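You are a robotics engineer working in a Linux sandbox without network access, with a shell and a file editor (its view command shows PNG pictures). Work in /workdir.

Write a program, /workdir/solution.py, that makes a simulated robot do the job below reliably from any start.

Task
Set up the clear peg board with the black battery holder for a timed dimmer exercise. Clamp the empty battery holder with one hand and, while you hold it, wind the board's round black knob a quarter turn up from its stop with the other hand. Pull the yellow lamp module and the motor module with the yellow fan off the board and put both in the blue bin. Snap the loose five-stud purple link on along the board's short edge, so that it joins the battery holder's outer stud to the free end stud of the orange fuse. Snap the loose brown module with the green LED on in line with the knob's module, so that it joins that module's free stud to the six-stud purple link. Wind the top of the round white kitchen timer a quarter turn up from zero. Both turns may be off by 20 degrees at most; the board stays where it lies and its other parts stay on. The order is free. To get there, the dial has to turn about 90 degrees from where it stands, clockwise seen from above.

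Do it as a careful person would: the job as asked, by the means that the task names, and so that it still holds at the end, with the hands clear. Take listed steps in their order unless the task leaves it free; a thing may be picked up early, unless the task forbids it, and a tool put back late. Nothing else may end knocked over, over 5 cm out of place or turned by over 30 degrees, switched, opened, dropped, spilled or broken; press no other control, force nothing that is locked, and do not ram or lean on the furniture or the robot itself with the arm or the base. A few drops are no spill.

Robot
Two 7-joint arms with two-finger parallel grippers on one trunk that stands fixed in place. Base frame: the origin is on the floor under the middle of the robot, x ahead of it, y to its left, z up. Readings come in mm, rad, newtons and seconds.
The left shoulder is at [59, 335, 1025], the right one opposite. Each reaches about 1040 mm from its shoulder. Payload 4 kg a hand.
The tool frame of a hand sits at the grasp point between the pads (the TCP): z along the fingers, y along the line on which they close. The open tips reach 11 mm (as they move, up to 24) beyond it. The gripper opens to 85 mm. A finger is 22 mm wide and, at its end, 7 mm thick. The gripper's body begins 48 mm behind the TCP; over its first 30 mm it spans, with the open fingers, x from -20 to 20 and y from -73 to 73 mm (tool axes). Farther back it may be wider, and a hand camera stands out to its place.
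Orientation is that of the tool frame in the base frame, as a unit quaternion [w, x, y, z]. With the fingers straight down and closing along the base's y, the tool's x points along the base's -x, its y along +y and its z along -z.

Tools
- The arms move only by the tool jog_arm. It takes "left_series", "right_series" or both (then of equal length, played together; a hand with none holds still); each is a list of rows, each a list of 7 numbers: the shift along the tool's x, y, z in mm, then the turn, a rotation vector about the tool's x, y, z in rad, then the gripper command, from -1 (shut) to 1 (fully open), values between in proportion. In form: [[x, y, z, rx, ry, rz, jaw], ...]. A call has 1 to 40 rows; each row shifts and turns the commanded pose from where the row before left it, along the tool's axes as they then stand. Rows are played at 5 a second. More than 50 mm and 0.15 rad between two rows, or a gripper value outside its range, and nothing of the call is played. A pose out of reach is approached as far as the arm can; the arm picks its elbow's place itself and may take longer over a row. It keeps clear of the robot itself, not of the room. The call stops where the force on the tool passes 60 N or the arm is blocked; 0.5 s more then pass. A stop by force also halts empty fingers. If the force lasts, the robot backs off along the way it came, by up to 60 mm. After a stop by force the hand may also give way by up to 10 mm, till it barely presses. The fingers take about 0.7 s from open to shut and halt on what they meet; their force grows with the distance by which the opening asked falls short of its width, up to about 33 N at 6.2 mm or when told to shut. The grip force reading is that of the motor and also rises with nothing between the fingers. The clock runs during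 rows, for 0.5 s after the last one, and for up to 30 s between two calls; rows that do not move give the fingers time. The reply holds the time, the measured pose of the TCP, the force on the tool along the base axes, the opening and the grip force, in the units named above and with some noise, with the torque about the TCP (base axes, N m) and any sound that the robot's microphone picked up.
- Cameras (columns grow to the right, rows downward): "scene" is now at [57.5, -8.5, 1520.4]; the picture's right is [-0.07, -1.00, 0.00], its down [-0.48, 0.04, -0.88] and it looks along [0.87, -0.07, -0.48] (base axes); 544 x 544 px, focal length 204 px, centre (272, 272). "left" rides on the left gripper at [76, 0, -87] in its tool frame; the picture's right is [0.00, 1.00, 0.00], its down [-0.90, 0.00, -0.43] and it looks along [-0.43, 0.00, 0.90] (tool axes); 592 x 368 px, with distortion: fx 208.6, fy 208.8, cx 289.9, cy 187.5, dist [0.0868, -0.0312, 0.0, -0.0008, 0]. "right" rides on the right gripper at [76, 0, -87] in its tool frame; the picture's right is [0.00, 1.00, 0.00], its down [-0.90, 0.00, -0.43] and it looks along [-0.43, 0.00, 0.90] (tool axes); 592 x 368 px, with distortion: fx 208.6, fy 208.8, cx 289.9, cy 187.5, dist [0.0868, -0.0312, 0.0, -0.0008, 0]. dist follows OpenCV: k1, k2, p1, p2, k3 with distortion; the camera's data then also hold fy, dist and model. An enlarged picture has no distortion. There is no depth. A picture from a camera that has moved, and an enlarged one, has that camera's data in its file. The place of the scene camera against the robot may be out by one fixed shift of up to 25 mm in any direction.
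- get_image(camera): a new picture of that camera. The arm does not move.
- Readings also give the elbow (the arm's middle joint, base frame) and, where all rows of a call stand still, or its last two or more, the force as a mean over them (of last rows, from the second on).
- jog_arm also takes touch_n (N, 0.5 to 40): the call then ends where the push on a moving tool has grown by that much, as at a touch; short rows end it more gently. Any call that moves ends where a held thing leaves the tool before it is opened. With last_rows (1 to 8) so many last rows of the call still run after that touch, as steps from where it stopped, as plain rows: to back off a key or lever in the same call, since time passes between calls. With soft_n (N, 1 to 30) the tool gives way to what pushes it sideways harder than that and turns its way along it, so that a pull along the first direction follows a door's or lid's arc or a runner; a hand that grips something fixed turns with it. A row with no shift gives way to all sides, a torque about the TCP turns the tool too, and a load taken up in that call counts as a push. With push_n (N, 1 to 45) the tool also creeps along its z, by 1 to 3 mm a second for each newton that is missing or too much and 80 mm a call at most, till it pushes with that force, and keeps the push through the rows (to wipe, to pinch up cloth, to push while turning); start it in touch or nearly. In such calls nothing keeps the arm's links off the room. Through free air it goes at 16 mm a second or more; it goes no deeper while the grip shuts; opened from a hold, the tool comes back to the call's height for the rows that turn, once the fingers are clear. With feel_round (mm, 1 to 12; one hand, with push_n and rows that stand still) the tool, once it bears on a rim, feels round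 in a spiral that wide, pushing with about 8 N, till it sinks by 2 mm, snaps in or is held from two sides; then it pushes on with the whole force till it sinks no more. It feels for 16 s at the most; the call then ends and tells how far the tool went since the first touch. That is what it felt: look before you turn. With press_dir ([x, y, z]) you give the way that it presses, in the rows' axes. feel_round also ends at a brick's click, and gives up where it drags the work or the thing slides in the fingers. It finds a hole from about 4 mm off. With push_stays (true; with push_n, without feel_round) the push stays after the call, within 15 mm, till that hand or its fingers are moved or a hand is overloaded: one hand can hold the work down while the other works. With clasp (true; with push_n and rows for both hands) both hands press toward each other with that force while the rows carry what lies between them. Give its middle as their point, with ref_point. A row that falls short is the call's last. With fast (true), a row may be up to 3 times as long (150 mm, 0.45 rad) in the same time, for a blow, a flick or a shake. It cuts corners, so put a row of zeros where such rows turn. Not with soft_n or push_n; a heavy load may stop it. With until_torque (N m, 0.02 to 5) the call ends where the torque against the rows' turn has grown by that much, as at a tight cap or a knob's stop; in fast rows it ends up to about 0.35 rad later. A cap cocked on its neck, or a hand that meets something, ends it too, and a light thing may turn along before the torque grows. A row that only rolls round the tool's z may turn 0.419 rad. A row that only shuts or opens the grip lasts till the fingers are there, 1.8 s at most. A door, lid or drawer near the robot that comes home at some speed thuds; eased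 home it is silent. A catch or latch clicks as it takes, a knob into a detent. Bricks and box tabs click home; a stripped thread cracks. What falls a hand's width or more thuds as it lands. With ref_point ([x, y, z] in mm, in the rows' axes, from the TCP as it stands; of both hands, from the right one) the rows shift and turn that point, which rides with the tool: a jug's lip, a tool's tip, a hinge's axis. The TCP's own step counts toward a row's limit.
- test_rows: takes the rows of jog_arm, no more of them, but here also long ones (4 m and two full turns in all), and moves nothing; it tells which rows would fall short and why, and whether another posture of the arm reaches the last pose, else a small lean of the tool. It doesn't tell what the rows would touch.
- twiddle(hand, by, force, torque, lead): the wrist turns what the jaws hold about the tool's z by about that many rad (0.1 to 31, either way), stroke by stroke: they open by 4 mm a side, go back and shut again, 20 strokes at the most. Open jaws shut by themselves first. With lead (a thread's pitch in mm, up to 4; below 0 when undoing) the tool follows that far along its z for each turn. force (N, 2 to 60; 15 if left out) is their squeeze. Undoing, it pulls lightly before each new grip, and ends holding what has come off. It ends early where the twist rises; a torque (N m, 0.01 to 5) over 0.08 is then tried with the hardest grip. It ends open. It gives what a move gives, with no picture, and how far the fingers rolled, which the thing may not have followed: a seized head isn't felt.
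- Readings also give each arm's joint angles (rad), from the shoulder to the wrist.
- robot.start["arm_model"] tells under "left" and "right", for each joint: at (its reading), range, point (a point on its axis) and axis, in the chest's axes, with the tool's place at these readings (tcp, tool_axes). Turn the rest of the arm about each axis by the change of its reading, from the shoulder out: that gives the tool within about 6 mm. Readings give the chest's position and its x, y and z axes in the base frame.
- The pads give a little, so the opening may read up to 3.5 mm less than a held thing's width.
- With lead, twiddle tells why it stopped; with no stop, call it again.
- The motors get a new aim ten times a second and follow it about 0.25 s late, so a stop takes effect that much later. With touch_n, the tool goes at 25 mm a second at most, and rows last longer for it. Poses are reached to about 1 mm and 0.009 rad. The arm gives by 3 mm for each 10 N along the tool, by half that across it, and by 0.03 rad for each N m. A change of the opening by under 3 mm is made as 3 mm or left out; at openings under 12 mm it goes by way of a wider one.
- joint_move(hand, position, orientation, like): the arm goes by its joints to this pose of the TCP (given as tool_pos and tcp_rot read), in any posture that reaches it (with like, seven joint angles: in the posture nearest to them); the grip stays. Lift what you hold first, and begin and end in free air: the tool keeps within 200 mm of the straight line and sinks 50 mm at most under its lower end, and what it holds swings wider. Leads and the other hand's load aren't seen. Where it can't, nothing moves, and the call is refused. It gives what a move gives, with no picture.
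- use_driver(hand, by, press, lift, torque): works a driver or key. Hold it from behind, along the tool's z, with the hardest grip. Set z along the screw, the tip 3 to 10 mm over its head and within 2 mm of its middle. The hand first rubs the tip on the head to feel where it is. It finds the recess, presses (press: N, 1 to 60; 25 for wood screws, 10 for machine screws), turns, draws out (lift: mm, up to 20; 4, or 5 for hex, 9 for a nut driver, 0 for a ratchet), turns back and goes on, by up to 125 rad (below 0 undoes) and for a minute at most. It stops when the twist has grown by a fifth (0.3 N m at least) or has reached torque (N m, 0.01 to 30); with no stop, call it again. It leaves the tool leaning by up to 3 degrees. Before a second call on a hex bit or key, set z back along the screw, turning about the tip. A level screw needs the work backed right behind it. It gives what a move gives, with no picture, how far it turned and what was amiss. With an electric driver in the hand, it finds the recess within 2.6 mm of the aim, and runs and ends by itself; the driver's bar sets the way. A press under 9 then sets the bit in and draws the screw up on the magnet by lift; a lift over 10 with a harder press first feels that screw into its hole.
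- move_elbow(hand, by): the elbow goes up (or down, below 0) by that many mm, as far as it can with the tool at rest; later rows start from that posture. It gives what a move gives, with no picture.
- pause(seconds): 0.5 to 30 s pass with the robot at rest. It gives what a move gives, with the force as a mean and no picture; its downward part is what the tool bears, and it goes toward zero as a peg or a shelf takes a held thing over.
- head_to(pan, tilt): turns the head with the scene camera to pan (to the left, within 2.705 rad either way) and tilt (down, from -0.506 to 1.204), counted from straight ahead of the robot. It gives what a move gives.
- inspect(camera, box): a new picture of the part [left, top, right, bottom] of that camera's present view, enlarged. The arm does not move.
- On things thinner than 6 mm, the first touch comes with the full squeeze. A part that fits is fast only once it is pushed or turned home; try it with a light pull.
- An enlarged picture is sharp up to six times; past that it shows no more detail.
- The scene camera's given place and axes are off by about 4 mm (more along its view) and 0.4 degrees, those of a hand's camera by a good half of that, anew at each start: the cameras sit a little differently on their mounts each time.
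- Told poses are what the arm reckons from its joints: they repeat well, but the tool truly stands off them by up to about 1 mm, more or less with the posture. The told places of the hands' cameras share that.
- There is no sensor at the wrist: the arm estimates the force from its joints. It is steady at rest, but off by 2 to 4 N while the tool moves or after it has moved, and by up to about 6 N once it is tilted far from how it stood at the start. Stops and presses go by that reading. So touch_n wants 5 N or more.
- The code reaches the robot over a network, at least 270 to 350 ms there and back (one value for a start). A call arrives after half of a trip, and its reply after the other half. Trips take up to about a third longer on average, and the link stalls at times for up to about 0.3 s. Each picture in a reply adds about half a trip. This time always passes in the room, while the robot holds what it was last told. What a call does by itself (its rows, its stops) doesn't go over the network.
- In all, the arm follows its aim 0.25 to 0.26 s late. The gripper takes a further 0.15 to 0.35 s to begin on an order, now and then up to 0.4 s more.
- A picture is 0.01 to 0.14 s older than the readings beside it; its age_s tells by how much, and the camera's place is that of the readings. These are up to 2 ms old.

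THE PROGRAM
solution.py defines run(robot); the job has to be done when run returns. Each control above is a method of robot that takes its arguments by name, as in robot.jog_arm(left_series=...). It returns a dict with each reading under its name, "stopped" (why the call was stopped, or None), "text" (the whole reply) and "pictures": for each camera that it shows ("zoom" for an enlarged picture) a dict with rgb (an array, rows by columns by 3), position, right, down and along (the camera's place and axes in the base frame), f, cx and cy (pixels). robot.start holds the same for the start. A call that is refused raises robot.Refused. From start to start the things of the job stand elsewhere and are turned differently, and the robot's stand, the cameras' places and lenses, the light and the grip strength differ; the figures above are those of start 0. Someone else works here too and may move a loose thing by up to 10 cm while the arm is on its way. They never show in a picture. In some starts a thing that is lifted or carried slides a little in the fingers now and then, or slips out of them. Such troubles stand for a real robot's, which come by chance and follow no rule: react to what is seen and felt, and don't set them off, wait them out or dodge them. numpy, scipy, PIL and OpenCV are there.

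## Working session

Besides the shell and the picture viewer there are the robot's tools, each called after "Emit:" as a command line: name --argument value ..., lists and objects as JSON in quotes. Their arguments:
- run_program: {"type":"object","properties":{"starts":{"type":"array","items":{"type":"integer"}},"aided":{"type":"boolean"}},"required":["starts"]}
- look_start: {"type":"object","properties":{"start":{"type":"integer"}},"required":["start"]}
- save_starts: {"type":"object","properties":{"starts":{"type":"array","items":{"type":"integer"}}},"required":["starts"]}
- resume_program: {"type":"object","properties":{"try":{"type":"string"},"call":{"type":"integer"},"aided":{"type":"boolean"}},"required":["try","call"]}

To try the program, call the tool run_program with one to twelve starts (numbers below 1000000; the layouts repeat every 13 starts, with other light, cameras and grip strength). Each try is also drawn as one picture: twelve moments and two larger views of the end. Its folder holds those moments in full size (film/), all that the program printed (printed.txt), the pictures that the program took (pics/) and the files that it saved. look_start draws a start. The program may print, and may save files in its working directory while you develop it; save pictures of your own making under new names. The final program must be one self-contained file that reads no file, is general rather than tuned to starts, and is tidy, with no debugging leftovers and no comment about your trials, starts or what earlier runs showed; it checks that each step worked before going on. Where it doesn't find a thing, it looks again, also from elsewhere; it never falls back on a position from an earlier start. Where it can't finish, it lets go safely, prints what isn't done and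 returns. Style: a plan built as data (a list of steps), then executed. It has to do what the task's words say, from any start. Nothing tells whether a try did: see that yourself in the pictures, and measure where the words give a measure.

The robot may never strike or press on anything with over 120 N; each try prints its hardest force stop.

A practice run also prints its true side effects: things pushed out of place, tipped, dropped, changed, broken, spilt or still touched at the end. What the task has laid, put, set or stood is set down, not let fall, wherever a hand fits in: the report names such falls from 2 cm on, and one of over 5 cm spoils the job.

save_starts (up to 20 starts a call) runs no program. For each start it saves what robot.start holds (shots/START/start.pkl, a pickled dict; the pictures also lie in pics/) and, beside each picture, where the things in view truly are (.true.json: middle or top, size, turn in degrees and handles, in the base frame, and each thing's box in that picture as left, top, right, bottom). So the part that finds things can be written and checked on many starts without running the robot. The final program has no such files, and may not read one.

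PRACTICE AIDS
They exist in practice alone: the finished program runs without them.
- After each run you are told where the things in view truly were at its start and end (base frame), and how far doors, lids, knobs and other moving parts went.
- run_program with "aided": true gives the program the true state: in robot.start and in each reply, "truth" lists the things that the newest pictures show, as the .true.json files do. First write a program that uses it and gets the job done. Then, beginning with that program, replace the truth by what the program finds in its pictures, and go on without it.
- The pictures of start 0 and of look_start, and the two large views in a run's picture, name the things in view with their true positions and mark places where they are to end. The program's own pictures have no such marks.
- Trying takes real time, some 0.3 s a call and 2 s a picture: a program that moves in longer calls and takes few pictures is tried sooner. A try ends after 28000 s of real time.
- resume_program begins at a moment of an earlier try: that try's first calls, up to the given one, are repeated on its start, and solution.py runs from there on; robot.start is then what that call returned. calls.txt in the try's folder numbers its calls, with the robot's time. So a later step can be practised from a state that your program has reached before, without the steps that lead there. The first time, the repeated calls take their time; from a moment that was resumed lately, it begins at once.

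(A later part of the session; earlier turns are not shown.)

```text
truly, at the end (base frame, mm): battery holder middle [592.0, 167.0, 915.0], turned -90.0 degrees; dimmer knob middle [487.0, 27.0, 924.0], turned to 79.7 degrees (shut 0.0, open 270.0); lamp module middle [792.0, 255.0, 920.0], turned -79.0 degrees; spares bin middle [766.0, 292.0, 962.0], turned 6.0 degrees; fan motor middle [778.0, 300.0, 921.0], turned 89.0 degrees; practice board middle [543.0, 69.0, 904.0], turned -90.0 degrees; dial middle [764.0, -138.0, 948.0], turned to 92.4 degrees (shut 0.0, open 355.0); battery middle [491.0, -392.0, 911.0], turned -4.0 degrees; battery middle [507.0, -354.0, 911.0], turned 2.0 degrees; magnifying glass middle [448.0, 680.0, 909.0], turned -80.0 degrees; battery tray middle [499.0, -335.0, 910.0], turned 0.0 degrees; battery middle [506.0, -316.0, 911.0], turned 2.0 degrees; microfibre cloth middle [504.0, -616.0, 903.0], its own corners [[333.0, -452.0, 903.0], [342.0, -776.0, 904.0], [665.0, -773.0, 903.0], [656.0, -450.0, 905.0]], 100% lying open; battery middle [497.0, -278.0, 911.0], turned 0.0 degrees; fuse module middle [459.0, 167.0, 910.0], turned -90.0 degrees; five-stud link middle [515.0, 195.0, 917.0], turned 91.0 degrees
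truly, parts that move: dimmer knob turns from 0 (shut) to 270 (open) degrees: 0 at the start, 0 to 79.7 on the way, 79.7 at the end; dial turns from 0 (shut) to 355 (open) degrees: 0 at the start, 0 to 93.7 on the way, 92.4 at the end; fan turns from 0 (shut) to 360 (open) degrees: -0 at the start, -0.2 to 3.2 on the way, 3.2 at the end; fan key slides from 0 (shut) to 3 (open) mm: -0 at the start, -0 to -0 on the way, -0 at the end; lamp switch slides from 0 (shut) to 6 (open) mm: 0 at the start, 0 to 0 on the way, 0 at the end; front bay spring slides from 0 (shut) to 3 (open) mm: -0 at the start, -0 to -0 on the way, -0 at the end; left side bench drawer slides from 0 (shut) to 415 (open) mm: 0 at the start, 0 to 0 on the way, 0 at the end; back bay spring slides from 0 (shut) to 3 (open) mm: -0 at the start, -0 to -0 on the way, -0 at the end
472 All steps are done.
sounds P@131 P@190 S@340 S@388

start 5004: the program ran to its end; ended at 506 s after 221 calls; force stops 0; side effects: none; picture: runs/072_start5004/film.png
truly, at the start (base frame, mm): battery holder middle [605.0, 118.0, 915.0], turned -90.0 degrees; dimmer knob middle [500.0, -22.0, 924.0], turned to 0.0 degrees (shut 0.0, open 270.0); lamp module middle [556.0, 34.0, 928.0], turned -90.0 degrees; spares bin middle [904.0, 152.0, 962.0], turned -39.0 degrees; fan motor middle [556.0, -78.0, 929.0], turned -90.0 degrees; practice board middle [556.0, 20.0, 904.0], turned -90.0 degrees; dial middle [712.0, -218.0, 948.0], turned to 0.0 degrees (shut 0.0, open 355.0); green led module middle [456.0, -200.0, 906.0], turned 0.0 degrees; medium link middle [472.0, 62.0, 917.0], turned -90.0 degrees; medium link middle [472.0, -50.0, 917.0], turned -90.0 degrees; fuse module middle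 [472.0, 118.0, 910.0], turned -90.0 degrees; fan key middle [500.0, -78.0, 920.0], slid to -0.0 (shut 0.0, open 3.0); fan middle [556.0, -78.0, 950.0], turned to -0.0 degrees (shut 0.0, open 360.0); push key module middle [500.0, -78.0, 911.0], turned -90.0 degrees; lamp switch module middle [500.0, 34.0, 910.0], turned -90.0 degrees; dimmer module middle [500.0, -22.0, 911.0], turned -90.0 degrees
truly, at the end (base frame, mm): battery holder middle [604.0, 121.0, 915.0], turned -90.0 degrees; dimmer knob middle [500.0, -20.0, 924.0], turned to 91.2 degrees (shut 0.0, open 270.0); lamp module middle [855.0, 91.0, 913.0], turned 106.0 degrees; spares bin middle [904.0, 152.0, 962.0], turned -39.0 degrees; fan motor middle [910.0, 135.0, 939.0], turned 100.0 degrees; practice board middle [556.0, 23.0, 904.0], turned -90.0 degrees; dial middle [713.0, -217.0, 948.0], turned to 89.9 degrees (shut 0.0, open 355.0); battery middle [506.0, -442.0, 911.0], turned -4.0 degrees; battery middle [522.0, -404.0, 911.0], turned 2.0 degrees; battery tray middle [514.0, -385.0, 910.0], turned 0.0 degrees; battery middle [521.0, -366.0, 911.0], turned 2.0 degrees; magnifying glass middle [498.0, 630.0, 909.0], turned -80.0 degrees; battery middle [512.0, -328.0, 911.0], turned 0.0 degrees; microfibre cloth middle [554.0, -666.0, 903.0], its own corners [[383.0, -502.0, 903.0], [392.0, -826.0, 904.0], [715.0, -823.0, 903.0], [706.0, -500.0, 905.0]], 100% lying open
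truly, parts that move: dimmer knob turns from 0 (shut) to 270 (open) degrees: 0 at the start, 0 to 91.2 on the way, 91.2 at the end; dial turns from 0 (shut) to 355 (open) degrees: 0 at the start, 0 to 91.1 on the way, 89.9 at the end; fan key slides from 0 (shut) to 3 (open) mm: -0 at the start, -0 to -0 on the way, -0 at the end; fan turns from 0 (shut) to 360 (open) degrees: -0 at the start, -0 to 5.3 on the way, 5.3 at the end; lamp switch slides from 0 (shut) to 6 (open) mm: 0 at the start, 0 to 0 on the way, 0 at the end; front bay spring slides from 0 (shut) to 3 (open) mm: -0 at the start, -0 to -0 on the way, -0 at the end; back bay spring slides from 0 (shut) to 3 (open) mm: -0 at the start, -0 to -0 on the way, -0 at the end; left side bench drawer slides from 0 (shut) to 415 (open) mm: 0 at the start, 0 to 0 on the way, 0 at the end
506 All steps are done.
sounds P@144 P@211 S@366 S@417

start 5005: the program ran to its end; ended at 455 s after 210 calls; force stops 0; side effects: none; picture: runs/072_start5005/film.png
truly, at the start (base frame, mm): battery holder middle [688.0, 168.0, 915.0], turned -90.0 degrees; dimmer knob middle [583.0, 28.0, 924.0], turned to 0.0 degrees (shut 0.0, open 270.0); lamp module middle [639.0, 84.0, 928.0], turned -90.0 degrees; spares bin middle [911.0, 25.0, 962.0], turned -141.0 degrees; fan motor middle [639.0, -28.0, 929.0], turned -90.0 degrees; practice board middle [639.0, 70.0, 904.0], turned -90.0 degrees; dial middle [775.0, -258.0, 948.0], turned to 0.0 degrees (shut 0.0, open 355.0); green led module middle [539.0, -150.0, 906.0], turned 0.0 degrees; magnifying glass middle [548.0, 680.0, 909.0], turned -80.0 degrees; medium link middle [555.0, 0.0, 917.0], turned -90.0 degrees; fan key middle [583.0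, -28.0, 920.0], slid to -0.0 (shut 0.0, open 3.0); battery middle [595.0, -278.0, 911.0], turned 0.0 degrees; push key module middle [583.0, -28.0, 911.0], turned -90.0 degrees; fan middle [639.0, -28.0, 950.0], turned to -0.0 degrees (shut 0.0, open 360.0); battery middle [604.0, -316.0, 911.0], turned 2.0 degrees; dimmer module middle [583.0, 28.0, 911.0], turned -90.0 degrees
truly, at the end (base frame, mm): battery holder middle [688.0, 170.0, 915.0], turned -90.0 degrees; dimmer knob middle [583.0, 30.0, 924.0], turned to 91.1 degrees (shut 0.0, open 270.0); lamp module middle [850.0, 78.0, 913.0], turned 69.0 degrees; spares bin middle [911.0, 25.0, 962.0], turned -141.0 degrees; fan motor middle [904.0, 21.0, 918.0], turned 86.0 degrees; practice board middle [639.0, 72.0, 904.0], turned -90.0 degrees; dial middle [774.0, -255.0, 948.0], turned to 93.3 degrees (shut 0.0, open 355.0); battery middle [589.0, -392.0, 911.0], turned -4.0 degrees; magnifying glass middle [548.0, 680.0, 909.0], turned -80.0 degrees; battery middle [605.0, -354.0, 911.0], turned 2.0 degrees; battery tray middle [597.0, -335.0, 910.0], turned 0.0 degrees; battery middle [604.0, -316.0, 911.0], turned 2.0 degrees; microfibre cloth middle [604.0, -616.0, 903.0], its own corners [[433.0, -452.0, 903.0], [442.0, -776.0, 904.0], [765.0, -773.0, 903.0], [756.0, -450.0, 905.0]], 100% lying open; battery middle [595.0, -278.0, 911.0], turned 0.0 degrees
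truly, parts that move: dimmer knob turns from 0 (shut) to 270 (open) degrees: 0 at the start, 0 to 91.1 on the way, 91.1 at the end; dial turns from 0 (shut) to 355 (open) degrees: 0 at the start, 0 to 94.4 on the way, 93.3 at the end; fan key slides from 0 (shut) to 3 (open) mm: -0 at the start, -0 to -0 on the way, -0 at the end; fan turns from 0 (shut) to 360 (open) degrees: -0 at the start, -0.3 to 31.4 on the way, 31.4 at the end; lamp switch slides from 0 (shut) to 6 (open) mm: 0 at the start, 0 to 0 on the way, 0 at the end; front bay spring slides from 0 (shut) to 3 (open) mm: -0 at the start, -0 to -0 on the way, -0 at the end; back bay spring slides from 0 (shut) to 3 (open) mm: -0 at the start, -0 to -0 on the way, -0 at the end; left side bench drawer slides from 0 (shut) to 415 (open) mm: 0 at the start, 0 to 0 on the way, 0 at the end
455 All steps are done.
sounds P@133 P@196 S@326 S@373

start 5006: the program ran to its end; ended at 504 s after 229 calls; force stops 0; side effects: none; picture: runs/072_start5006/film.png
truly, at the start (base frame, mm): battery holder middle [669.0, 200.0, 915.0], turned -90.0 degrees; dimmer knob middle [564.0, 60.0, 924.0], turned to 0.0 degrees (shut 0.0, open 270.0); lamp module middle [620.0, 116.0, 928.0], turned -90.0 degrees; spares bin middle [907.0, 59.0, 962.0], turned -150.0 degrees; fan motor middle [620.0, 4.0, 929.0], turned -90.0 degrees; practice board middle [620.0, 102.0, 904.0], turned -90.0 degrees; dial middle [748.0, -242.0, 948.0], turned to 0.0 degrees (shut 0.0, open 355.0); green led module middle [520.0, -118.0, 906.0], turned 0.0 degrees; medium link middle [536.0, 32.0, 917.0], turned -90.0 degrees; magnifying glass middle [498.0, 580.0, 909.0], turned -80.0 degrees; fan key middle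 [564.0, 4.0, 920.0], slid to -0.0 (shut 0.0, open 3.0); push key module middle [564.0, 4.0, 911.0], turned -90.0 degrees; fan middle [620.0, 4.0, 950.0], turned to -0.0 degrees (shut 0.0, open 360.0); battery middle [576.0, -246.0, 911.0], turned 0.0 degrees; dimmer module middle [564.0, 60.0, 911.0], turned -90.0 degrees; battery middle [585.0, -284.0, 911.0], turned 2.0 degrees
truly, at the end (base frame, mm): battery holder middle [670.0, 201.0, 915.0], turned -90.0 degrees; dimmer knob middle [565.0, 62.0, 924.0], turned to 95.6 degrees (shut 0.0, open 270.0); lamp module middle [907.0, 132.0, 920.0], turned 72.0 degrees; spares bin middle [907.0, 59.0, 962.0], turned -150.0 degrees; fan motor middle [916.0, 114.0, 923.0], turned -156.0 degrees; practice board middle [621.0, 103.0, 904.0], turned -90.0 degrees; dial middle [749.0, -245.0, 948.0], turned to 92.4 degrees (shut 0.0, open 355.0); magnifying glass middle [498.0, 580.0, 909.0], turned -80.0 degrees; battery middle [570.0, -360.0, 911.0], turned -4.0 degrees; battery middle [586.0, -322.0, 911.0], turned 2.0 degrees; battery tray middle [578.0, -303.0, 910.0], turned 0.0 degrees; battery middle [585.0, -284.0, 911.0], turned 2.0 degrees; battery middle [576.0, -246.0, 911.0], turned 0.0 degrees; microfibre cloth middle [554.0, -716.0, 903.0], its own corners [[383.0, -552.0, 903.0], [392.0, -876.0, 904.0], [715.0, -873.0, 903.0], [706.0, -550.0, 905.0]], 100% lying open; fuse module middle [538.0, 202.0, 910.0], turned -90.0 degrees
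truly, parts that move: dimmer knob turns from 0 (shut) to 270 (open) degrees: 0 at the start, 0 to 95.6 on the way, 95.6 at the end; dial turns from 0 (shut) to 355 (open) degrees: 0 at the start, 0 to 93.6 on the way, 92.4 at the end; fan key slides from 0 (shut) to 3 (open) mm: -0 at the start, -0 to -0 on the way, -0 at the end; fan turns from 0 (shut) to 360 (open) degrees: -0 at the start, -29.6 to -0 on the way, -29.6 at the end; lamp switch slides from 0 (shut) to 6 (open) mm: 0 at the start, 0 to 0 on the way, -0 at the end; front bay spring slides from 0 (shut) to 3 (open) mm: -0 at the start, -0 to -0 on the way, -0 at the end; back bay spring slides from 0 (shut) to 3 (open) mm: -0 at the start, -0 to -0 on the way, -0 at the end; left side bench drawer slides from 0 (shut) to 415 (open) mm: 0 at the start, 0 to 0 on the way, 0 at the end
504 All steps are done.
sounds P@131 P@199 PP@273 S@311 S@330 S@375 S@422

start 5007: the program ran to its end; ended at 473 s after 210 calls; force stops 0; side effects: none; picture: runs/072_start5007/film.png
truly, at the start (base frame, mm): battery holder middle [636.0, -31.0, 915.0], turned -168.0 degrees; dimmer knob middle [477.0, 41.0, 924.0], turned to 0.0 degrees (shut 0.0, open 270.0); lamp module middle [544.0, -2.0, 928.0], turned -168.0 degrees; spares bin middle [864.0, -118.0, 962.0], turned 72.0 degrees; fan motor middle [434.0, -26.0, 929.0], turned -168.0 degrees; practice board middle [530.0, -5.0, 904.0], turned -168.0 degrees; dial middle [573.0, -218.0, 948.0], turned to 0.0 degrees (shut 0.0, open 355.0); fan middle [434.0, -26.0, 950.0], turned to -0.0 degrees (shut 0.0, open 360.0); fan key middle [422.0, 29.0, 920.0], slid to -0.0 (shut 0.0, open 3.0); medium link middle [444.0, 62.0, 917.0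], turned -168.0 degrees; push key module middle [422.0, 29.0, 911.0], turned -168.0 degrees; dimmer module middle [477.0, 41.0, 911.0], turned -168.0 degrees; green led module middle [478.0, -200.0, 906.0], turned 0.0 degrees; lamp switch module middle [532.0, 53.0, 910.0], turned -168.0 degrees; medium link middle [553.0, 86.0, 917.0], turned -168.0 degrees; six-stud link middle [509.0, -38.0, 910.0], turned -168.0 degrees
truly, at the end (base frame, mm): battery holder middle [640.0, -30.0, 915.0], turned -168.0 degrees; dimmer knob middle [481.0, 42.0, 924.0], turned to 96.8 degrees (shut 0.0, open 270.0); lamp module middle [864.0, -99.0, 920.0], turned 118.0 degrees; spares bin middle [864.0, -118.0, 962.0], turned 72.0 degrees; fan motor middle [885.0, -141.0, 929.0], turned -64.0 degrees; practice board middle [534.0, -4.0, 904.0], turned -168.0 degrees; dial middle [573.0, -218.0, 948.0], turned to 92.7 degrees (shut 0.0, open 355.0); battery middle [528.0, -442.0, 911.0], turned -4.0 degrees; battery middle [544.0, -404.0, 911.0], turned 2.0 degrees; magnifying glass middle [498.0, 630.0, 909.0], turned -80.0 degrees; battery tray middle [536.0, -385.0, 910.0], turned 0.0 degrees; battery middle [543.0, -366.0, 911.0], turned 2.0 degrees; battery middle [534.0, -328.0, 911.0], turned 0.0 degrees; microfibre cloth middle [554.0, -666.0, 903.0], its own corners [[383.0, -502.0, 903.0], [392.0, -826.0, 904.0], [715.0, -823.0, 903.0], [706.0, -500.0, 905.0]], 100% lying open
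truly, parts that move: dimmer knob turns from 0 (shut) to 270 (open) degrees: 0 at the start, 0 to 96.8 on the way, 96.8 at the end; dial turns from 0 (shut) to 355 (open) degrees: 0 at the start, 0 to 93.8 on the way, 92.7 at the end; fan turns from 0 (shut) to 360 (open) degrees: -0 at the start, -10.8 to -0 on the way, -10.8 at the end; fan key slides from 0 (shut) to 3 (open) mm: -0 at the start, -0 to -0 on the way, -0 at the end; lamp switch slides from 0 (shut) to 6 (open) mm: 0 at the start, 0 to 0 on the way, 0 at the end; front bay spring slides from 0 (shut) to 3 (open) mm: -0 at the start, -0 to -0 on the way, -0 at the end; back bay spring slides from 0 (shut) to 3 (open) mm: -0 at the start, -0 to -0 on the way, -0 at the end; left side bench drawer slides from 0 (shut) to 415 (open) mm: 0 at the start, 0 to 0 on the way, 0 at the end
473 All steps are done.
sounds P@134 P@201 S@339 S@394

start 5008: the program ran to its end; ended at 591 s after 262 calls; force stops 0; side effects: none; picture: runs/072_start5008/film.png
truly, at the start (base frame, mm): battery holder middle [430.0, -23.0, 915.0], turned 102.0 degrees; dimmer knob middle [503.0, 136.0, 924.0], turned to 0.0 degrees (shut 0.0, open 270.0); lamp module middle [460.0, 69.0, 928.0], turned 102.0 degrees; spares bin middle [860.0, -49.0, 962.0], turned -66.0 degrees; fan motor middle [436.0, 179.0, 929.0], turned 102.0 degrees; practice board middle [457.0, 83.0, 904.0], turned 102.0 degrees; dial middle [685.0, -288.0, 948.0], turned to 0.0 degrees (shut 0.0, open 355.0); fan middle [436.0, 179.0, 950.0], turned to -0.0 degrees (shut 0.0, open 360.0); six-stud link middle [424.0, 105.0, 910.0], turned 102.0 degrees; fan key middle [491.0, 191.0, 920.0], slid to -0.0 (shut 0.0, open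 3.0); push key module middle [491.0, 191.0, 911.0], turned 102.0 degrees; dimmer module middle [503.0, 136.0, 911.0], turned 102.0 degrees; medium link middle [524.0, 169.0, 917.0], turned 102.0 degrees; lamp switch module middle [515.0, 81.0, 910.0], turned 102.0 degrees; green led module middle [504.0, -200.0, 906.0], turned 0.0 degrees; medium link middle [548.0, 60.0, 917.0], turned 102.0 degrees
truly, at the end (base frame, mm): battery holder middle [431.0, -22.0, 915.0], turned 102.0 degrees; dimmer knob middle [503.0, 137.0, 924.0], turned to 87.7 degrees (shut 0.0, open 270.0); lamp module middle [847.0, -99.0, 920.0], turned 81.0 degrees; spares bin middle [860.0, -49.0, 962.0], turned -66.0 degrees; fan motor middle [836.0, -58.0, 932.0], turned -35.0 degrees; practice board middle [458.0, 84.0, 904.0], turned 102.0 degrees; dial middle [688.0, -289.0, 948.0], turned to 88.0 degrees (shut 0.0, open 355.0); magnifying glass middle [448.0, 630.0, 909.0], turned -80.0 degrees; battery middle [554.0, -442.0, 911.0], turned -4.0 degrees; battery middle [570.0, -404.0, 911.0], turned 2.0 degrees; battery tray middle [562.0, -385.0, 910.0], turned 0.0 degrees; battery middle [569.0, -366.0, 911.0], turned 2.0 degrees; microfibre cloth middle [504.0, -666.0, 903.0], its own corners [[333.0, -502.0, 903.0], [342.0, -826.0, 904.0], [665.0, -823.0, 903.0], [656.0, -500.0, 905.0]], 100% lying open; battery middle [560.0, -328.0, 911.0], turned 0.0 degrees; fan key middle [492.0, 192.0, 920.0], slid to -0.0 (shut 0.0, open 3.0); push key module middle [492.0, 192.0, 911.0], turned 102.0 degrees
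truly, parts that move: dimmer knob turns from 0 (shut) to 270 (open) degrees: 0 at the start, 0 to 87.7 on the way, 87.7 at the end; dial turns from 0 (shut) to 355 (open) degrees: 0 at the start, 0 to 89.2 on the way, 88 at the end; fan turns from 0 (shut) to 360 (open) degrees: -0 at the start, -24.3 to -0 on the way, -24.3 at the end; fan key slides from 0 (shut) to 3 (open) mm: -0 at the start, -0 to -0 on the way, -0 at the end; lamp switch slides from 0 (shut) to 6 (open) mm: 0 at the start, 0 to 0 on the way, 0 at the end; front bay spring slides from 0 (shut) to 3 (open) mm: -0 at the start, -0 to -0 on the way, -0 at the end; back bay spring slides from 0 (shut) to 3 (open) mm: -0 at the start, -0 to -0 on the way, -0 at the end; left side bench drawer slides from 0 (shut) to 415 (open) mm: 0 at the start, 0 to 0 on the way, 0 at the end
302 the knob stands at 30 degrees
591 All steps are done.
sounds P@138 P@203 P@278 S@336 S@448 S@504

start 5009: the program ran to its end; ended at 490 s after 213 calls; force stops 0; side effects: lamp module was let fall 2 cm into its place; picture: runs/072_start5009/film.png
truly, at the start (base frame, mm): battery holder middle [429.0, 131.0, 915.0], turned -44.0 degrees; dimmer knob middle [459.0, -42.0, 924.0], turned to 0.0 degrees (shut 0.0, open 270.0); lamp module middle [457.0, 38.0, 928.0], turned -43.0 degrees; spares bin middle [870.0, -93.0, 962.0], turned -160.0 degrees; fan motor middle [538.0, -39.0, 929.0], turned -43.0 degrees; practice board middle [467.0, 28.0, 904.0], turned -43.0 degrees; dial middle [747.0, -395.0, 948.0], turned to 0.0 degrees (shut 0.0, open 355.0); fuse module middle [338.0, 35.0, 910.0], turned -43.0 degrees; medium link middle [379.0, -4.0, 917.0], turned -43.0 degrees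; lamp switch module middle [418.0, -3.0, 910.0], turned -43.0 degrees; six-stud link middle [507.0, 29.0, 910.0], turned -43.0 degrees; fan middle [538.0, -39.0, 950.0], turned to -0.0 degrees (shut 0.0, open 360.0); dimmer module middle [459.0, -42.0, 911.0], turned -43.0 degrees; medium link middle [460.0, -81.0, 917.0], turned -43.0 degrees; fan key middle [500.0, -80.0, 920.0], slid to -0.0 (shut 0.0, open 3.0); push key module middle [500.0, -80.0, 911.0], turned -43.0 degrees
truly, at the end (base frame, mm): battery holder middle [427.0, 134.0, 915.0], turned -43.0 degrees; dimmer knob middle [457.0, -39.0, 924.0], turned to 89.9 degrees (shut 0.0, open 270.0); lamp module middle [888.0, -27.0, 920.0], turned 52.0 degrees; spares bin middle [870.0, -93.0, 962.0], turned -160.0 degrees; fan motor middle [864.0, -89.0, 932.0], turned 106.0 degrees; practice board middle [465.0, 31.0, 904.0], turned -43.0 degrees; dial middle [747.0, -393.0, 948.0], turned to 92.0 degrees (shut 0.0, open 355.0); magnifying glass middle [448.0, 580.0, 909.0], turned -80.0 degrees; battery middle [581.0, -492.0, 911.0], turned -4.0 degrees; battery tray middle [589.0, -435.0, 910.0], turned 0.0 degrees; battery middle [597.0, -454.0, 911.0], turned 2.0 degrees; battery middle [596.0, -416.0, 911.0], turned 2.0 degrees; battery middle [587.0, -378.0, 911.0], turned 0.0 degrees; microfibre cloth middle [504.0, -716.0, 903.0], its own corners [[333.0, -552.0, 903.0], [342.0, -876.0, 904.0], [665.0, -873.0, 903.0], [656.0, -550.0, 905.0]], 100% lying open
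truly, parts that move: dimmer knob turns from 0 (shut) to 270 (open) degrees: 0 at the start, 0 to 89.9 on the way, 89.9 at the end; dial turns from 0 (shut) to 355 (open) degrees: 0 at the start, 0 to 93.5 on the way, 92 at the end; fan turns from 0 (shut) to 360 (open) degrees: -0 at the start, -0 to 53.4 on the way, 53.4 at the end; fan key slides from 0 (shut) to 3 (open) mm: -0 at the start, -0 to -0 on the way, -0 at the end; lamp switch slides from 0 (shut) to 6 (open) mm: 0 at the start, 0 to 0 on the way, 0 at the end; front bay spring slides from 0 (shut) to 3 (open) mm: -0 at the start, -0 to -0 on the way, -0 at the end; back bay spring slides from 0 (shut) to 3 (open) mm: -0 at the start, -0 to -0 on the way, -0 at the end; left side bench drawer slides from 0 (shut) to 415 (open) mm: 0 at the start, 0 to 0 on the way, 0 at the end
490 All steps are done.
sounds P@142 P@216 S@353 S@410

start 5010: the program ran to its end; ended at 459 s after 212 calls; force stops 0; side effects: none; picture: runs/072_start5010/film.png
truly, at the start (base frame, mm): battery holder middle [404.0, 57.0, 915.0], turned 78.0 degrees; dimmer knob middle [536.0, 172.0, 924.0], turned to 0.0 degrees (shut 0.0, open 270.0); lamp module middle [469.0, 129.0, 928.0], turned 78.0 degrees; spares bin middle [817.0, 171.0, 962.0], turned 70.0 degrees; fan motor middle [493.0, 239.0, 929.0], turned 78.0 degrees; practice board middle [472.0, 143.0, 904.0], turned 78.0 degrees; dial middle [856.0, -119.0, 948.0], turned to 0.0 degrees (shut 0.0, open 355.0); fan middle [493.0, 239.0, 950.0], turned to -0.0 degrees (shut 0.0, open 360.0); six-stud link middle [451.0, 176.0, 910.0], turned 78.0 degrees; fuse module middle [533.0, 29.0, 910.0], turned 78.0 degrees; green led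 module middle [513.0, -200.0, 906.0], turned 0.0 degrees; fan key middle [547.0, 227.0, 920.0], slid to -0.0 (shut 0.0, open 3.0); dimmer module middle [536.0, 172.0, 911.0], turned 78.0 degrees; medium link middle [545.0, 84.0, 917.0], turned 78.0 degrees; lamp switch module middle [524.0, 117.0, 910.0], turned 78.0 degrees; push key module middle [547.0, 227.0, 911.0], turned 78.0 degrees
truly, at the end (base frame, mm): battery holder middle [406.0, 60.0, 915.0], turned 78.0 degrees; dimmer knob middle [538.0, 174.0, 924.0], turned to 84.8 degrees (shut 0.0, open 270.0); lamp module middle [804.0, 187.0, 922.0], turned 119.0 degrees; spares bin middle [817.0, 171.0, 962.0], turned 70.0 degrees; fan motor middle [862.0, 166.0, 921.0], turned 114.0 degrees; practice board middle [475.0, 145.0, 904.0], turned 78.0 degrees; dial middle [855.0, -119.0, 948.0], turned to 90.1 degrees (shut 0.0, open 355.0); magnifying glass middle [448.0, 630.0, 909.0], turned -80.0 degrees; battery middle [563.0, -442.0, 911.0], turned -4.0 degrees; battery middle [579.0, -404.0, 911.0], turned 2.0 degrees; battery tray middle [571.0, -385.0, 910.0], turned 0.0 degrees; microfibre cloth middle [504.0, -666.0, 903.0], its own corners [[333.0, -502.0, 903.0], [342.0, -826.0, 904.0], [665.0, -823.0, 903.0], [656.0, -500.0, 905.0]], 100% lying open; battery middle [578.0, -366.0, 911.0], turned 2.0 degrees; battery middle [569.0, -328.0, 911.0], turned 0.0 degrees; six-stud link middle [453.0, 179.0, 910.0], turned 78.0 degrees; green led module middle [484.0, 186.0, 918.0], turned 78.0 degrees
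truly, parts that move: dimmer knob turns from 0 (shut) to 270 (open) degrees: 0 at the start, 0 to 84.8 on the way, 84.8 at the end; dial turns from 0 (shut) to 355 (open) degrees: 0 at the start, 0 to 91.7 on the way, 90.1 at the end; fan turns from 0 (shut) to 360 (open) degrees: -0 at the start, -10.8 to -0 on the way, -10.8 at the end; fan key slides from 0 (shut) to 3 (open) mm: -0 at the start, -0 to -0 on the way, -0 at the end; front bay spring slides from 0 (shut) to 3 (open) mm: -0 at the start, -0 to -0 on the way, -0 at the end; lamp switch slides from 0 (shut) to 6 (open) mm: 0 at the start, 0 to 0 on the way, 0 at the end; back bay spring slides from 0 (shut) to 3 (open) mm: -0 at the start, -0 to -0 on the way, -0 at the end; left side bench drawer slides from 0 (shut) to 415 (open) mm: 0 at the start, 0 to 0 on the way, 0 at the end
459 All steps are done.
sounds P@130 P@186 S@322 S@371

start 5011: the program ran to its end; ended at 501 s after 222 calls; force stops 0; side effects: none; picture: runs/072_start5011/film.png
truly, at the start (base frame, mm): battery holder middle [706.0, 118.0, 915.0], turned -90.0 degrees; dimmer knob middle [601.0, -22.0, 924.0], turned to 0.0 degrees (shut 0.0, open 270.0); lamp module middle [657.0, 34.0, 928.0], turned -90.0 degrees; spares bin middle [894.0, -32.0, 962.0], turned -169.0 degrees; fan motor middle [657.0, -78.0, 929.0], turned -90.0 degrees; practice board middle [657.0, 20.0, 904.0], turned -90.0 degrees; dial middle [851.0, -308.0, 948.0], turned to 0.0 degrees (shut 0.0, open 355.0); green led module middle [557.0, -200.0, 906.0], turned 0.0 degrees; medium link middle [573.0, -50.0, 917.0], turned -90.0 degrees; fuse module middle [573.0, 118.0, 910.0], turned -90.0 degrees; medium link middle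 [573.0, 62.0, 917.0], turned -90.0 degrees; push key module middle [601.0, -78.0, 911.0], turned -90.0 degrees; fan middle [657.0, -78.0, 950.0], turned to -0.0 degrees (shut 0.0, open 360.0); dimmer module middle [601.0, -22.0, 911.0], turned -90.0 degrees; lamp switch module middle [601.0, 34.0, 910.0], turned -90.0 degrees; battery middle [613.0, -328.0, 911.0], turned 0.0 degrees
truly, at the end (base frame, mm): battery holder middle [707.0, 120.0, 915.0], turned -90.0 degrees; dimmer knob middle [602.0, -20.0, 924.0], turned to 87.9 degrees (shut 0.0, open 270.0); lamp module middle [929.0, 23.0, 920.0], turned 36.0 degrees; spares bin middle [894.0, -32.0, 962.0], turned -169.0 degrees; practice board middle [658.0, 22.0, 904.0], turned -90.0 degrees; dial middle [851.0, -310.0, 948.0], turned to 91.5 degrees (shut 0.0, open 355.0); magnifying glass middle [498.0, 630.0, 909.0], turned -80.0 degrees; battery middle [607.0, -442.0, 911.0], turned -4.0 degrees; microfibre cloth middle [554.0, -666.0, 903.0], its own corners [[383.0, -502.0, 903.0], [392.0, -826.0, 904.0], [715.0, -823.0, 903.0], [706.0, -500.0, 905.0]], 100% lying open; battery middle [623.0, -404.0, 911.0], turned 2.0 degrees; battery tray middle [615.0, -385.0, 910.0], turned 0.0 degrees; battery middle [622.0, -366.0, 911.0], turned 2.0 degrees; battery middle [613.0, -328.0, 911.0], turned 0.0 degrees
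truly, parts that move: dimmer knob turns from 0 (shut) to 270 (open) degrees: 0 at the start, 0 to 87.9 on the way, 87.9 at the end; dial turns from 0 (shut) to 355 (open) degrees: 0 at the start, 0 to 93.1 on the way, 91.5 at the end; fan turns from 0 (shut) to 360 (open) degrees: -0 at the start, -32.7 to -0 on the way, -32.7 at the end; lamp switch slides from 0 (shut) to 6 (open) mm: 0 at the start, 0 to 0 on the way, 0 at the end; fan key slides from 0 (shut) to 3 (open) mm: -0 at the start, -0 to -0 on the way, -0 at the end; front bay spring slides from 0 (shut) to 3 (open) mm: -0 at the start, -0 to -0 on the way, -0 at the end; back bay spring slides from 0 (shut) to 3 (open) mm: -0 at the start, -0 to -0 on the way, -0 at the end; left side bench drawer slides from 0 (shut) to 415 (open) mm: 0 at the start, 0 to 0 on the way, 0 at the end
501 All steps are done.
sounds P@140 P@215 S@365 S@420
```

View /workdir/runs/072_start5000/film.png

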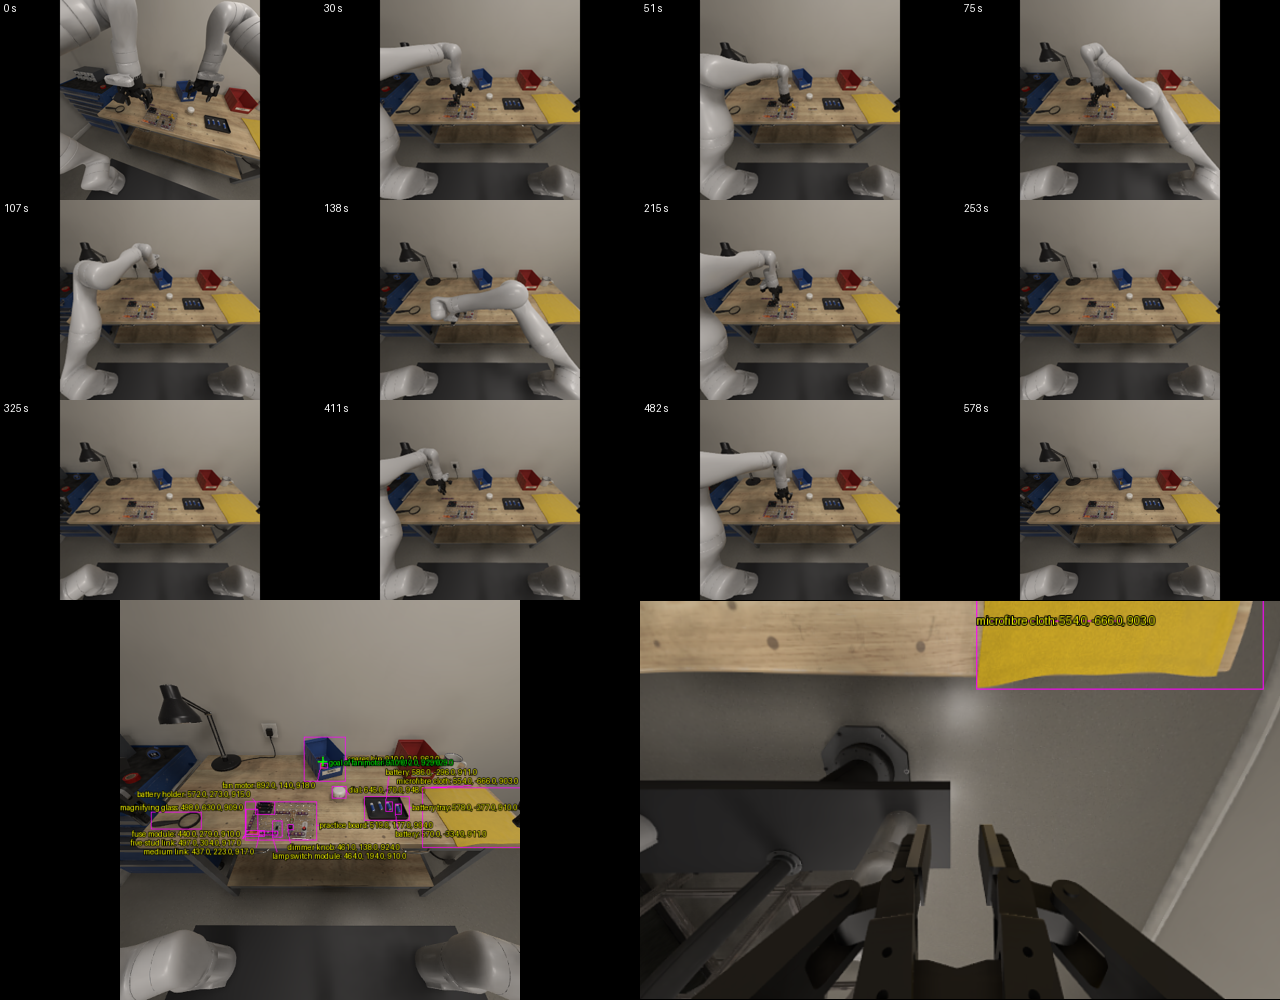

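```bash
cd /workdir; ls runs/072_start5000 runs/072_start5000/film; n=$(grep -n "slipped" runs/072_start5000/log.txt | head -1 | cut -d: -f1); sed -n "$((n-12)),$((n+36))p" runs/072_start5000/log.txt | cut -c1-230; n=$(grep -n "knob stands" runs/072_start5008/log.txt | head -1 | cut -d: -f1); sed -n "$((n-22)),$((n+2))p" runs/072_start5008/log.txt | cut -c1-200
```

```text
runs/072_start5000:
calls.txt
film
film.png
fits.pkl
log.txt
pics
printed.txt
solution.py

runs/072_start5000/film:
00_0s.png
01_30s.png
02_51s.png
03_75s.png
04_107s.png
05_138s.png
06_215s.png
07_253s.png
08_325s.png
09_411s.png
10_482s.png
11_578s.png
 51 106.6 WAY_INTO_BIN ('right', 41.8, array([836.5, -27.5, 972.2]))
 52 122.2   jog l n=22  p=[ 300.3  471.7 1179.2] F=[ 1.4  2.3 -0.7] w=0.0 g=32 q7=0.51 sw=0.06  
 53 129.5   jog r n=30  p=[ 456.   195.6 1067.1] F=[-0.2  3.  -0.6] w=31.9 g=0 q7=1.59 sw=0.56  
 54 130.7   jog r n=2  p=[ 455.5  194.8 1028.8] F=[0.9 2.3 1. ] w=31.9 g=0 q7=1.51 sw=0.54  
 55 130.7 MEASURE r peg board ok [519.7 178.1 899.2 -92.8] truth None
 56 133.9   jog r n=4  p=[438.7 195.8 994.4] F=[1.  1.5 1.3] w=31.9 g=0 q7=1.41 sw=0.52  
 57 135.1   jog r n=1  p=[449.9 194.9 977.9] F=[ 0.3  2.6 -0.7] w=31.9 g=0 q7=1.41 sw=0.52  
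 58 138.0   jog r n=10 {'touch_n': 8.0} p=[479.8 194.  937.3] F=[0.3 2.6 2.1] w=31.9 g=0 q7=1.39 sw=0.54  
 59 139.6   jog r n=2  p=[479.5 194.1 937.6] F=[0.  2.1 2.3] w=22.3 g=40 q7=1.39 sw=0.54  
 60 141.7   jog r n=6  p=[479.7 193.9 962. ] F=[0.7 2.  0.2] w=0.0 g=32 q7=1.44 sw=0.54 6 (right hand): the held thing left the tool; the commanded  ['heard: pop']
 61 143.5   jog r n=2  p=[479.7 193.9 962. ] F=[0.9 2.  0.2] w=31.9 g=0 q7=1.44 sw=0.54  
 62 145.0   jog r n=3  p=[450.2 195.3 978.3] F=[0.2 3.4 1.4] w=31.9 g=0 q7=1.40 sw=0.52  
 62 145.0 PRINT put the lamp module in the blue bin: the lamp module slipped out of the fingers
 63 151.9   jog r n=30  p=[ 314.  -400.6 1169.7] F=[-0.2  4.1  1. ] w=31.9 g=0 q7=0.61 sw=0.02  
 64 153.5   jog r n=4  p=[ 298.5 -469.3 1180.7] F=[ 0.   2.6 -0.4] w=31.9 g=0 q7=0.51 sw=0.04  
 70 153.5 SURVEY {'peg board': array([519.7, 178.1, 899.2, -92.8]), 'blue bin': array([910. ,   1.5, 898.5, 292.2]), 'kitchen timer': array([638. , -72. , 899.2,   0. ])}
 78 167.2   jog l n=14  p=[ 526.7  234.8 1065.8] F=[-0.5  3.1  0.6] w=85.2 g=0 q7=-1.02 sw=-0.05  
 80 172.1   jog l n=17  p=[ 458.3  199.  1070.5] F=[1.8 3.9 0.5] w=85.2 g=0 q7=-0.01 sw=0.03  
 82 176.8   jog l n=17  p=[ 492.5  131.8 1065.3] F=[ 1.7  2.3 -0.3] w=85.2 g=0 q7=0.96 sw=0.23  
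 83 176.8 FIT_POSE (4, 0.62, array([499.2, 186.4, 899.2,  -3. ]), array([518.3, 190.9, 912.9]), 3, 89, None)
 83 176.8 WAY_INTO_BIN ('left', 63.2, array([849.3, -46.7, 980.4]))
 83 176.8 WAY_INTO_BIN ('left', 87.1, array([827. , -44.1, 983.8]))
 83 176.8 WAY_INTO_BIN ('left', 36.0, array([830.3, -33. , 970.5]))
 83 176.8 WAY_INTO_BIN ('right', 22.8, array([825.2, -32.1, 965.9]))
 83 176.8 WAY_INTO_BIN ('left', 91.6, array([853.7, -49.6, 960.8]))
 83 176.8 WAY_INTO_BIN ('left', 23.1, array([835.5, -40.5, 966.4]))
 83 176.8 WAY_INTO_BIN ('right', 20.1, array([839.6, -27.9, 966.4]))
 83 176.8 WAY_INTO_BIN ('right', 26.5, array([828.9, -32.8, 964.8]))
 83 176.8 WAY_INTO_BIN ('left', 18.5, array([835.2, -40.6, 965.5]))
 83 176.8 WAY_INTO_BIN ('left', 44.4, array([844.3, -29.6, 974.8]))
 83 176.8 WAY_INTO_BIN ('right', 25.0, array([828.1, -20.7, 966.2]))
 83 176.8 WAY_INTO_BIN ('right', 25.9, array([827.2, -33.5, 965. ]))
 83 176.8 WAY_INTO_BIN ('left', 31.6, array([834.9, -40. , 965.6]))
 83 176.8 WAY_INTO_BIN ('left', 83.8, array([834.7, -39.9, 963.7]))
 83 176.8 WAY_INTO_BIN ('left', 43.5, array([860.2, -49. , 968.5]))
 83 176.8 WAY_INTO_BIN ('right', 51.6, array([840.9, -26.8, 966.3]))
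 83 176.8 WAY_INTO_BIN ('right', 15.9, array([837.4, -27.5, 965.7]))
 83 176.8 WAY_INTO_BIN ('left', 85.4, array([845.4, -38.6, 987. ]))
 83 176.8 WAY_INTO_BIN ('left', 85.7, array([842.5, -38.4, 986.5]))
 83 176.8 WAY_INTO_BIN ('right', 26.0, array([827. , -33.4, 964.8]))
 83 176.8 WAY_INTO_BIN ('left', 85.6, array([845.6, -38.8, 987.1]))
 83 176.8 WAY_INTO_BIN ('left', 18.7, array([835.3, -40.8, 965.5]))
 83 176.8 WAY_INTO_BIN ('right', 45.7, array([840.4, -27. , 966. ]))
 83 176.8 WAY_INTO_BIN ('right', 25.2, array([828.7, -33. , 964.8]))
 84 214.7   jog l n=30  p=[ 518.7  192.4 1018.3] F=[-0.2  1.9 -0.8] w=28.8 g=0 q7=-1.73 sw=-0.13  
 85 218.4   jog l n=14 {'touch_n': 8.0} p=[518.6 191.9 948.1] F=[1.9 3.5 0.3] w=28.8 g=0 q7=-1.70 sw=-0.13  
 86 220.1   jog l n=2  p=[518.6 191.8 948.5] F=[2.6 2.5 1.7] w=12.4 g=40 q7=-1.71 sw=-0.13  
 87 222.1   jog l n=6  p=[518.2 192.1 973.2] F=[ 1.5  1.9 -1.4] w=12.4 g=40 q7=-1.71 sw=-0.13  
 88 223.8   jog l n=4  p=[ 517.8  192.6 1018.6] F=[ 1.2  3.2 -1.4] w=12.4 g=40 q7=-1.73 sw=-0.12  
101 253.9 MEASURE r peg board ok [458.7  84.6 899.4 102.3] truth None
102 256.2   jog r n=1  p=[413.  -25.5 985.8] F=[-0.8 -1.9 -0.6] w=67.2 g=0 q7=2.15 sw=0.28  
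103 259.3   jog r n=11 {'touch_n': 8.0} p=[426.1 -23.1 937.9] F=[ 0.8 -0.8  0. ] w=67.2 g=0 q7=2.08 sw=0.31  
104 263.7   jog l n=17  p=[ 503.8  137.5 1023.1] F=[-0.8  0.7  0.7] w=28.4 g=0 q7=-2.18 sw=0.07  
105 267.2   jog l n=13 {'touch_n': 8.0} p=[504.7 137.3 961.6] F=[-0.7  0.4  1.1] w=28.4 g=0 q7=-2.21 sw=0.09  
106 268.9   jog r n=2  p=[426.  -22.8 938.4] F=[ 1.3 -1.6 -0.7] w=59.6 g=0 q7=2.08 sw=0.31  
107 270.8   jog r n=2  p=[426.3 -23.  938.4] F=[ 1.2 -1.6 -0.3] w=59.6 g=16 q7=2.08 sw=0.31  
108 272.0   jog l n=2  p=[504.6 137.3 962. ] F=[-0.9  0.2  1. ] w=28.4 g=0 q7=-2.21 sw=0.09  
109 272.0 SIGHT_KNOB (([501.62, 137.64, 930.0], -2), None)
110 274.7   jog l n=2  p=[504.6 137.3 962. ] F=[-0.8  0.4  0.9] w=0.0 g=22 q7=-2.21 sw=0.09  
111 275.8   jog l n=1  p=[501.9 137.6 957.4] F=[-1.1  0.3  0.5] w=0.0 g=22 q7=-2.22 sw=0.08  
112 277.9   jog l n=8 {'touch_n': 5.0} p=[502.3 138.  955. ] F=[-1.   0.4  2. ] w=0.0 g=20 q7=-2.22 sw=0.08 7 (left hand): the force on the tool changed by as much as w ['heard: pop']
113 280.2   jog l n=7 {'push_n': 3.0} p=[502.5 138.  955. ] F=[-0.6  0.4  3.3] w=0.0 g=20 q7=-2.22 sw=0.08  
114 283.9   jog l n=14 {'push_n': 3.0} p=[502.6 137.6 955. ] F=[-0.7 -1.4  4.4] w=0.0 g=20 q7=-0.65 sw=0.30  
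115 285.5   jog l n=4  p=[502.2 138.4 964.4] F=[ 0.1  0.  -0.9] w=0.0 g=22 q7=-0.65 sw=0.30  
116 287.2   jog l n=2  p=[502.1 138.5 964.3] F=[ 0.2  0.  -1. ] w=28.0 g=0 q7=-0.65 sw=0.30  
117 287.2 SIGHT_KNOB (([501.77, 137.79, 930.0], 30), None)
118 289.6   jog r n=2  p=[426.2 -23.  938.3] F=[ 1.3 -1.5 -0.8] w=67.6 g=0 q7=2.08 sw=0.31  
119 293.3   jog l n=14  p=[ 503.7  137.4 1023.4] F=[ 0.  -0.5 -0.5] w=28.0 g=0 q7=-2.19 sw=0.08  
120 297.7   jog l n=17  p=[ 300.7  469.5 1180.3] F=[0.6 0.2 0.6] w=28.0 g=0 q7=0.45 sw=0.13  
121 300.3   joi l n=0  p=[ 300.1  469.4 1180.1] F=[0.  0.6 0.6] w=28.0 g=0 q7=0.52 sw=0.04  
122 302.2   jog r n=5  p=[412.5 -26.  986.1] F=[-0.5 -0.4  0.4] w=67.6 g=0 q7=2.15 sw=0.28  
122 302.2 PRINT clamp the holder and wind the knob: the knob stands at 30 degrees
123 309.1   jog r n=30  p=[ 309.3 -439.3 1172.9] F=[ 1.1 -0.4  0.6] w=67.6 g=0 q7=0.68 sw=0.01  
124 310.6   jog r n=3  p=[ 301.2 -470.4 1180.7] F=[ 1.4 -0.9  1.6] w=67.6 g=0 q7=0.53 sw=0.02  
```

```bash
cd /workdir; for d in runs/072_*; do s=${d##*start}; echo -n "$s L$((s%13)) "; grep SURVEY $d/log.txt | grep -m1 "five-stud" | sed 's/.*five-stud link/link/; s/array//g' | cut -c1-120 | tr '\n' ' '; grep OFF_SEAT $d/log.txt | awk '{printf "%s ", $4}'; grep "MEASURE . five\|MEASURE . LED" $d/log.txt | awk '!s[$5]++' | sed 's/.*ok//; s/truth.*//' | tr '\n' ' '; echo; done; ls runs/072_start5004/pics | tail -30 | tr '\n' ' '
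```

```text
5000 L8 link': ([645.5, 337.5, 899.2,   0. ]), 'LED module': ([519.5, -91.5, 899.2,   0. ])} 0.9 0.4  [648.6 337.5 898.5  -0.1]   [518.3 -92.3 898.5  -0. ]  
5001 L9 link': ([647. , 328.5, 900.2,  -3. ]), 'LED module': ([ 519.5, -100.5,  900.2,    0. ])} 0.5 0.6  [649.7 329.7 899.5   0. ]   [ 519.6 -100.   900.2   -0.3]  
5002 L10 link': ([596. , 370.5, 899.4,   0. ]), 'LED module': ([470. , -57. , 899.4,   1.5])} 0.5 0.7  [600.9 373.5 899.8   0.3]  166 379.8 MEASURE r LED module FAILED [470.  -57.  899.4   1.5]  
5003 L11 link': ([566. , 279. , 899.1,   0. ]), 'LED module': ([ 440. , -150. ,  899.1,    0. ])} 0.7 0.6  [569.8 280.3 899.1   0.3]   [ 440.  -149.9  899.1    0.3]  
5004 L12 link': ([582.5, 229.5, 899.2,   0. ]), 'LED module': ([ 456.5, -199.5,  899.2,    0. ])} 1.0 0.5  [586.2 231.4 899.7  -0.2]   [ 456.2 -198.7  899.7   -0.2]  
5005 L0 link': ([663.5, 280.5, 899.6,   0. ]), 'LED module': ([ 539. , -150. ,  899.6,    0. ])} 0.6 0.4  [667.9 280.6 899.7  -0.1]   [ 537.7 -149.3  899.7   -0.1]  
5006 L1 link': ([645.5, 312. , 900.9,   0. ]), 'LED module': ([ 522.5, -117. ,  900.9,    0. ])} 0.6 0.4  [650.9 312.8 899.3   0.3]   [ 520.8 -117.1  899.3    0.3]  
5007 L2 link': ([603.5, 229.5, 899.5,   0. ]), 'LED module': ([ 479. , -199.5,  899.5,    0. ])} 0.8 0.8  [607.8 230.2 899.5   0.2]   [ 478.5 -199.7  899.5    0.1]  
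5008 L3 link': ([630.5, 229.5, 899.4,   0. ]), 'LED module': ([ 504.5, -199.5,  899.4,    0. ])} 0.8 0.4  [633.3 230.4 899.   -0.1]   [ 505.2 -200.2  899.4   -0.1]  
5009 L4 link': ([657.5, 181.5, 900.6,   0. ]), 'LED module': ([ 531.5, -247.5,  900.6,   -1.5])} 0.4 0.2  [660.  180.5 899.5   0.2]   [ 532.2 -248.5  900.6    0.2]  
5010 L5 link': ([639.5, 228. , 898.8,   0. ]), 'LED module': ([ 512. , -201. ,  898.8,    0. ])} 1.7 0.2  [642.9 231.4 899.4   0.1]   [ 512.9 -198.6  899.4    0. ]  
5011 L6 link': ([684.5, 229.5, 899.9,   0. ]), 'LED module': ([ 558.5, -199.5,  899.9,    0. ])} 0.2 0.4  [687.4 230.5 899.9  -0.2]   [ 557.6 -200.3  899.9    0.1]  
198_zoom.json 198_zoom.png 204_zoom.json 204_zoom.png 206_zoom.json 206_zoom.png 218_zoom.json 218_zoom.png 220_zoom.json 220_zoom.png 228_zoom.json 228_zoom.png 229_zoom.json 229_zoom.png 232_zoom.json 232_zoom.png 234_zoom.json 234_zoom.png 242_zoom.json 242_zoom.png 243_zoom.json 243_zoom.png 245_zoom.json 245_zoom.png 248_zoom.json 248_zoom.png 256_zoom.json 256_zoom.png 257_zoom.json 257_zoom.png 
```

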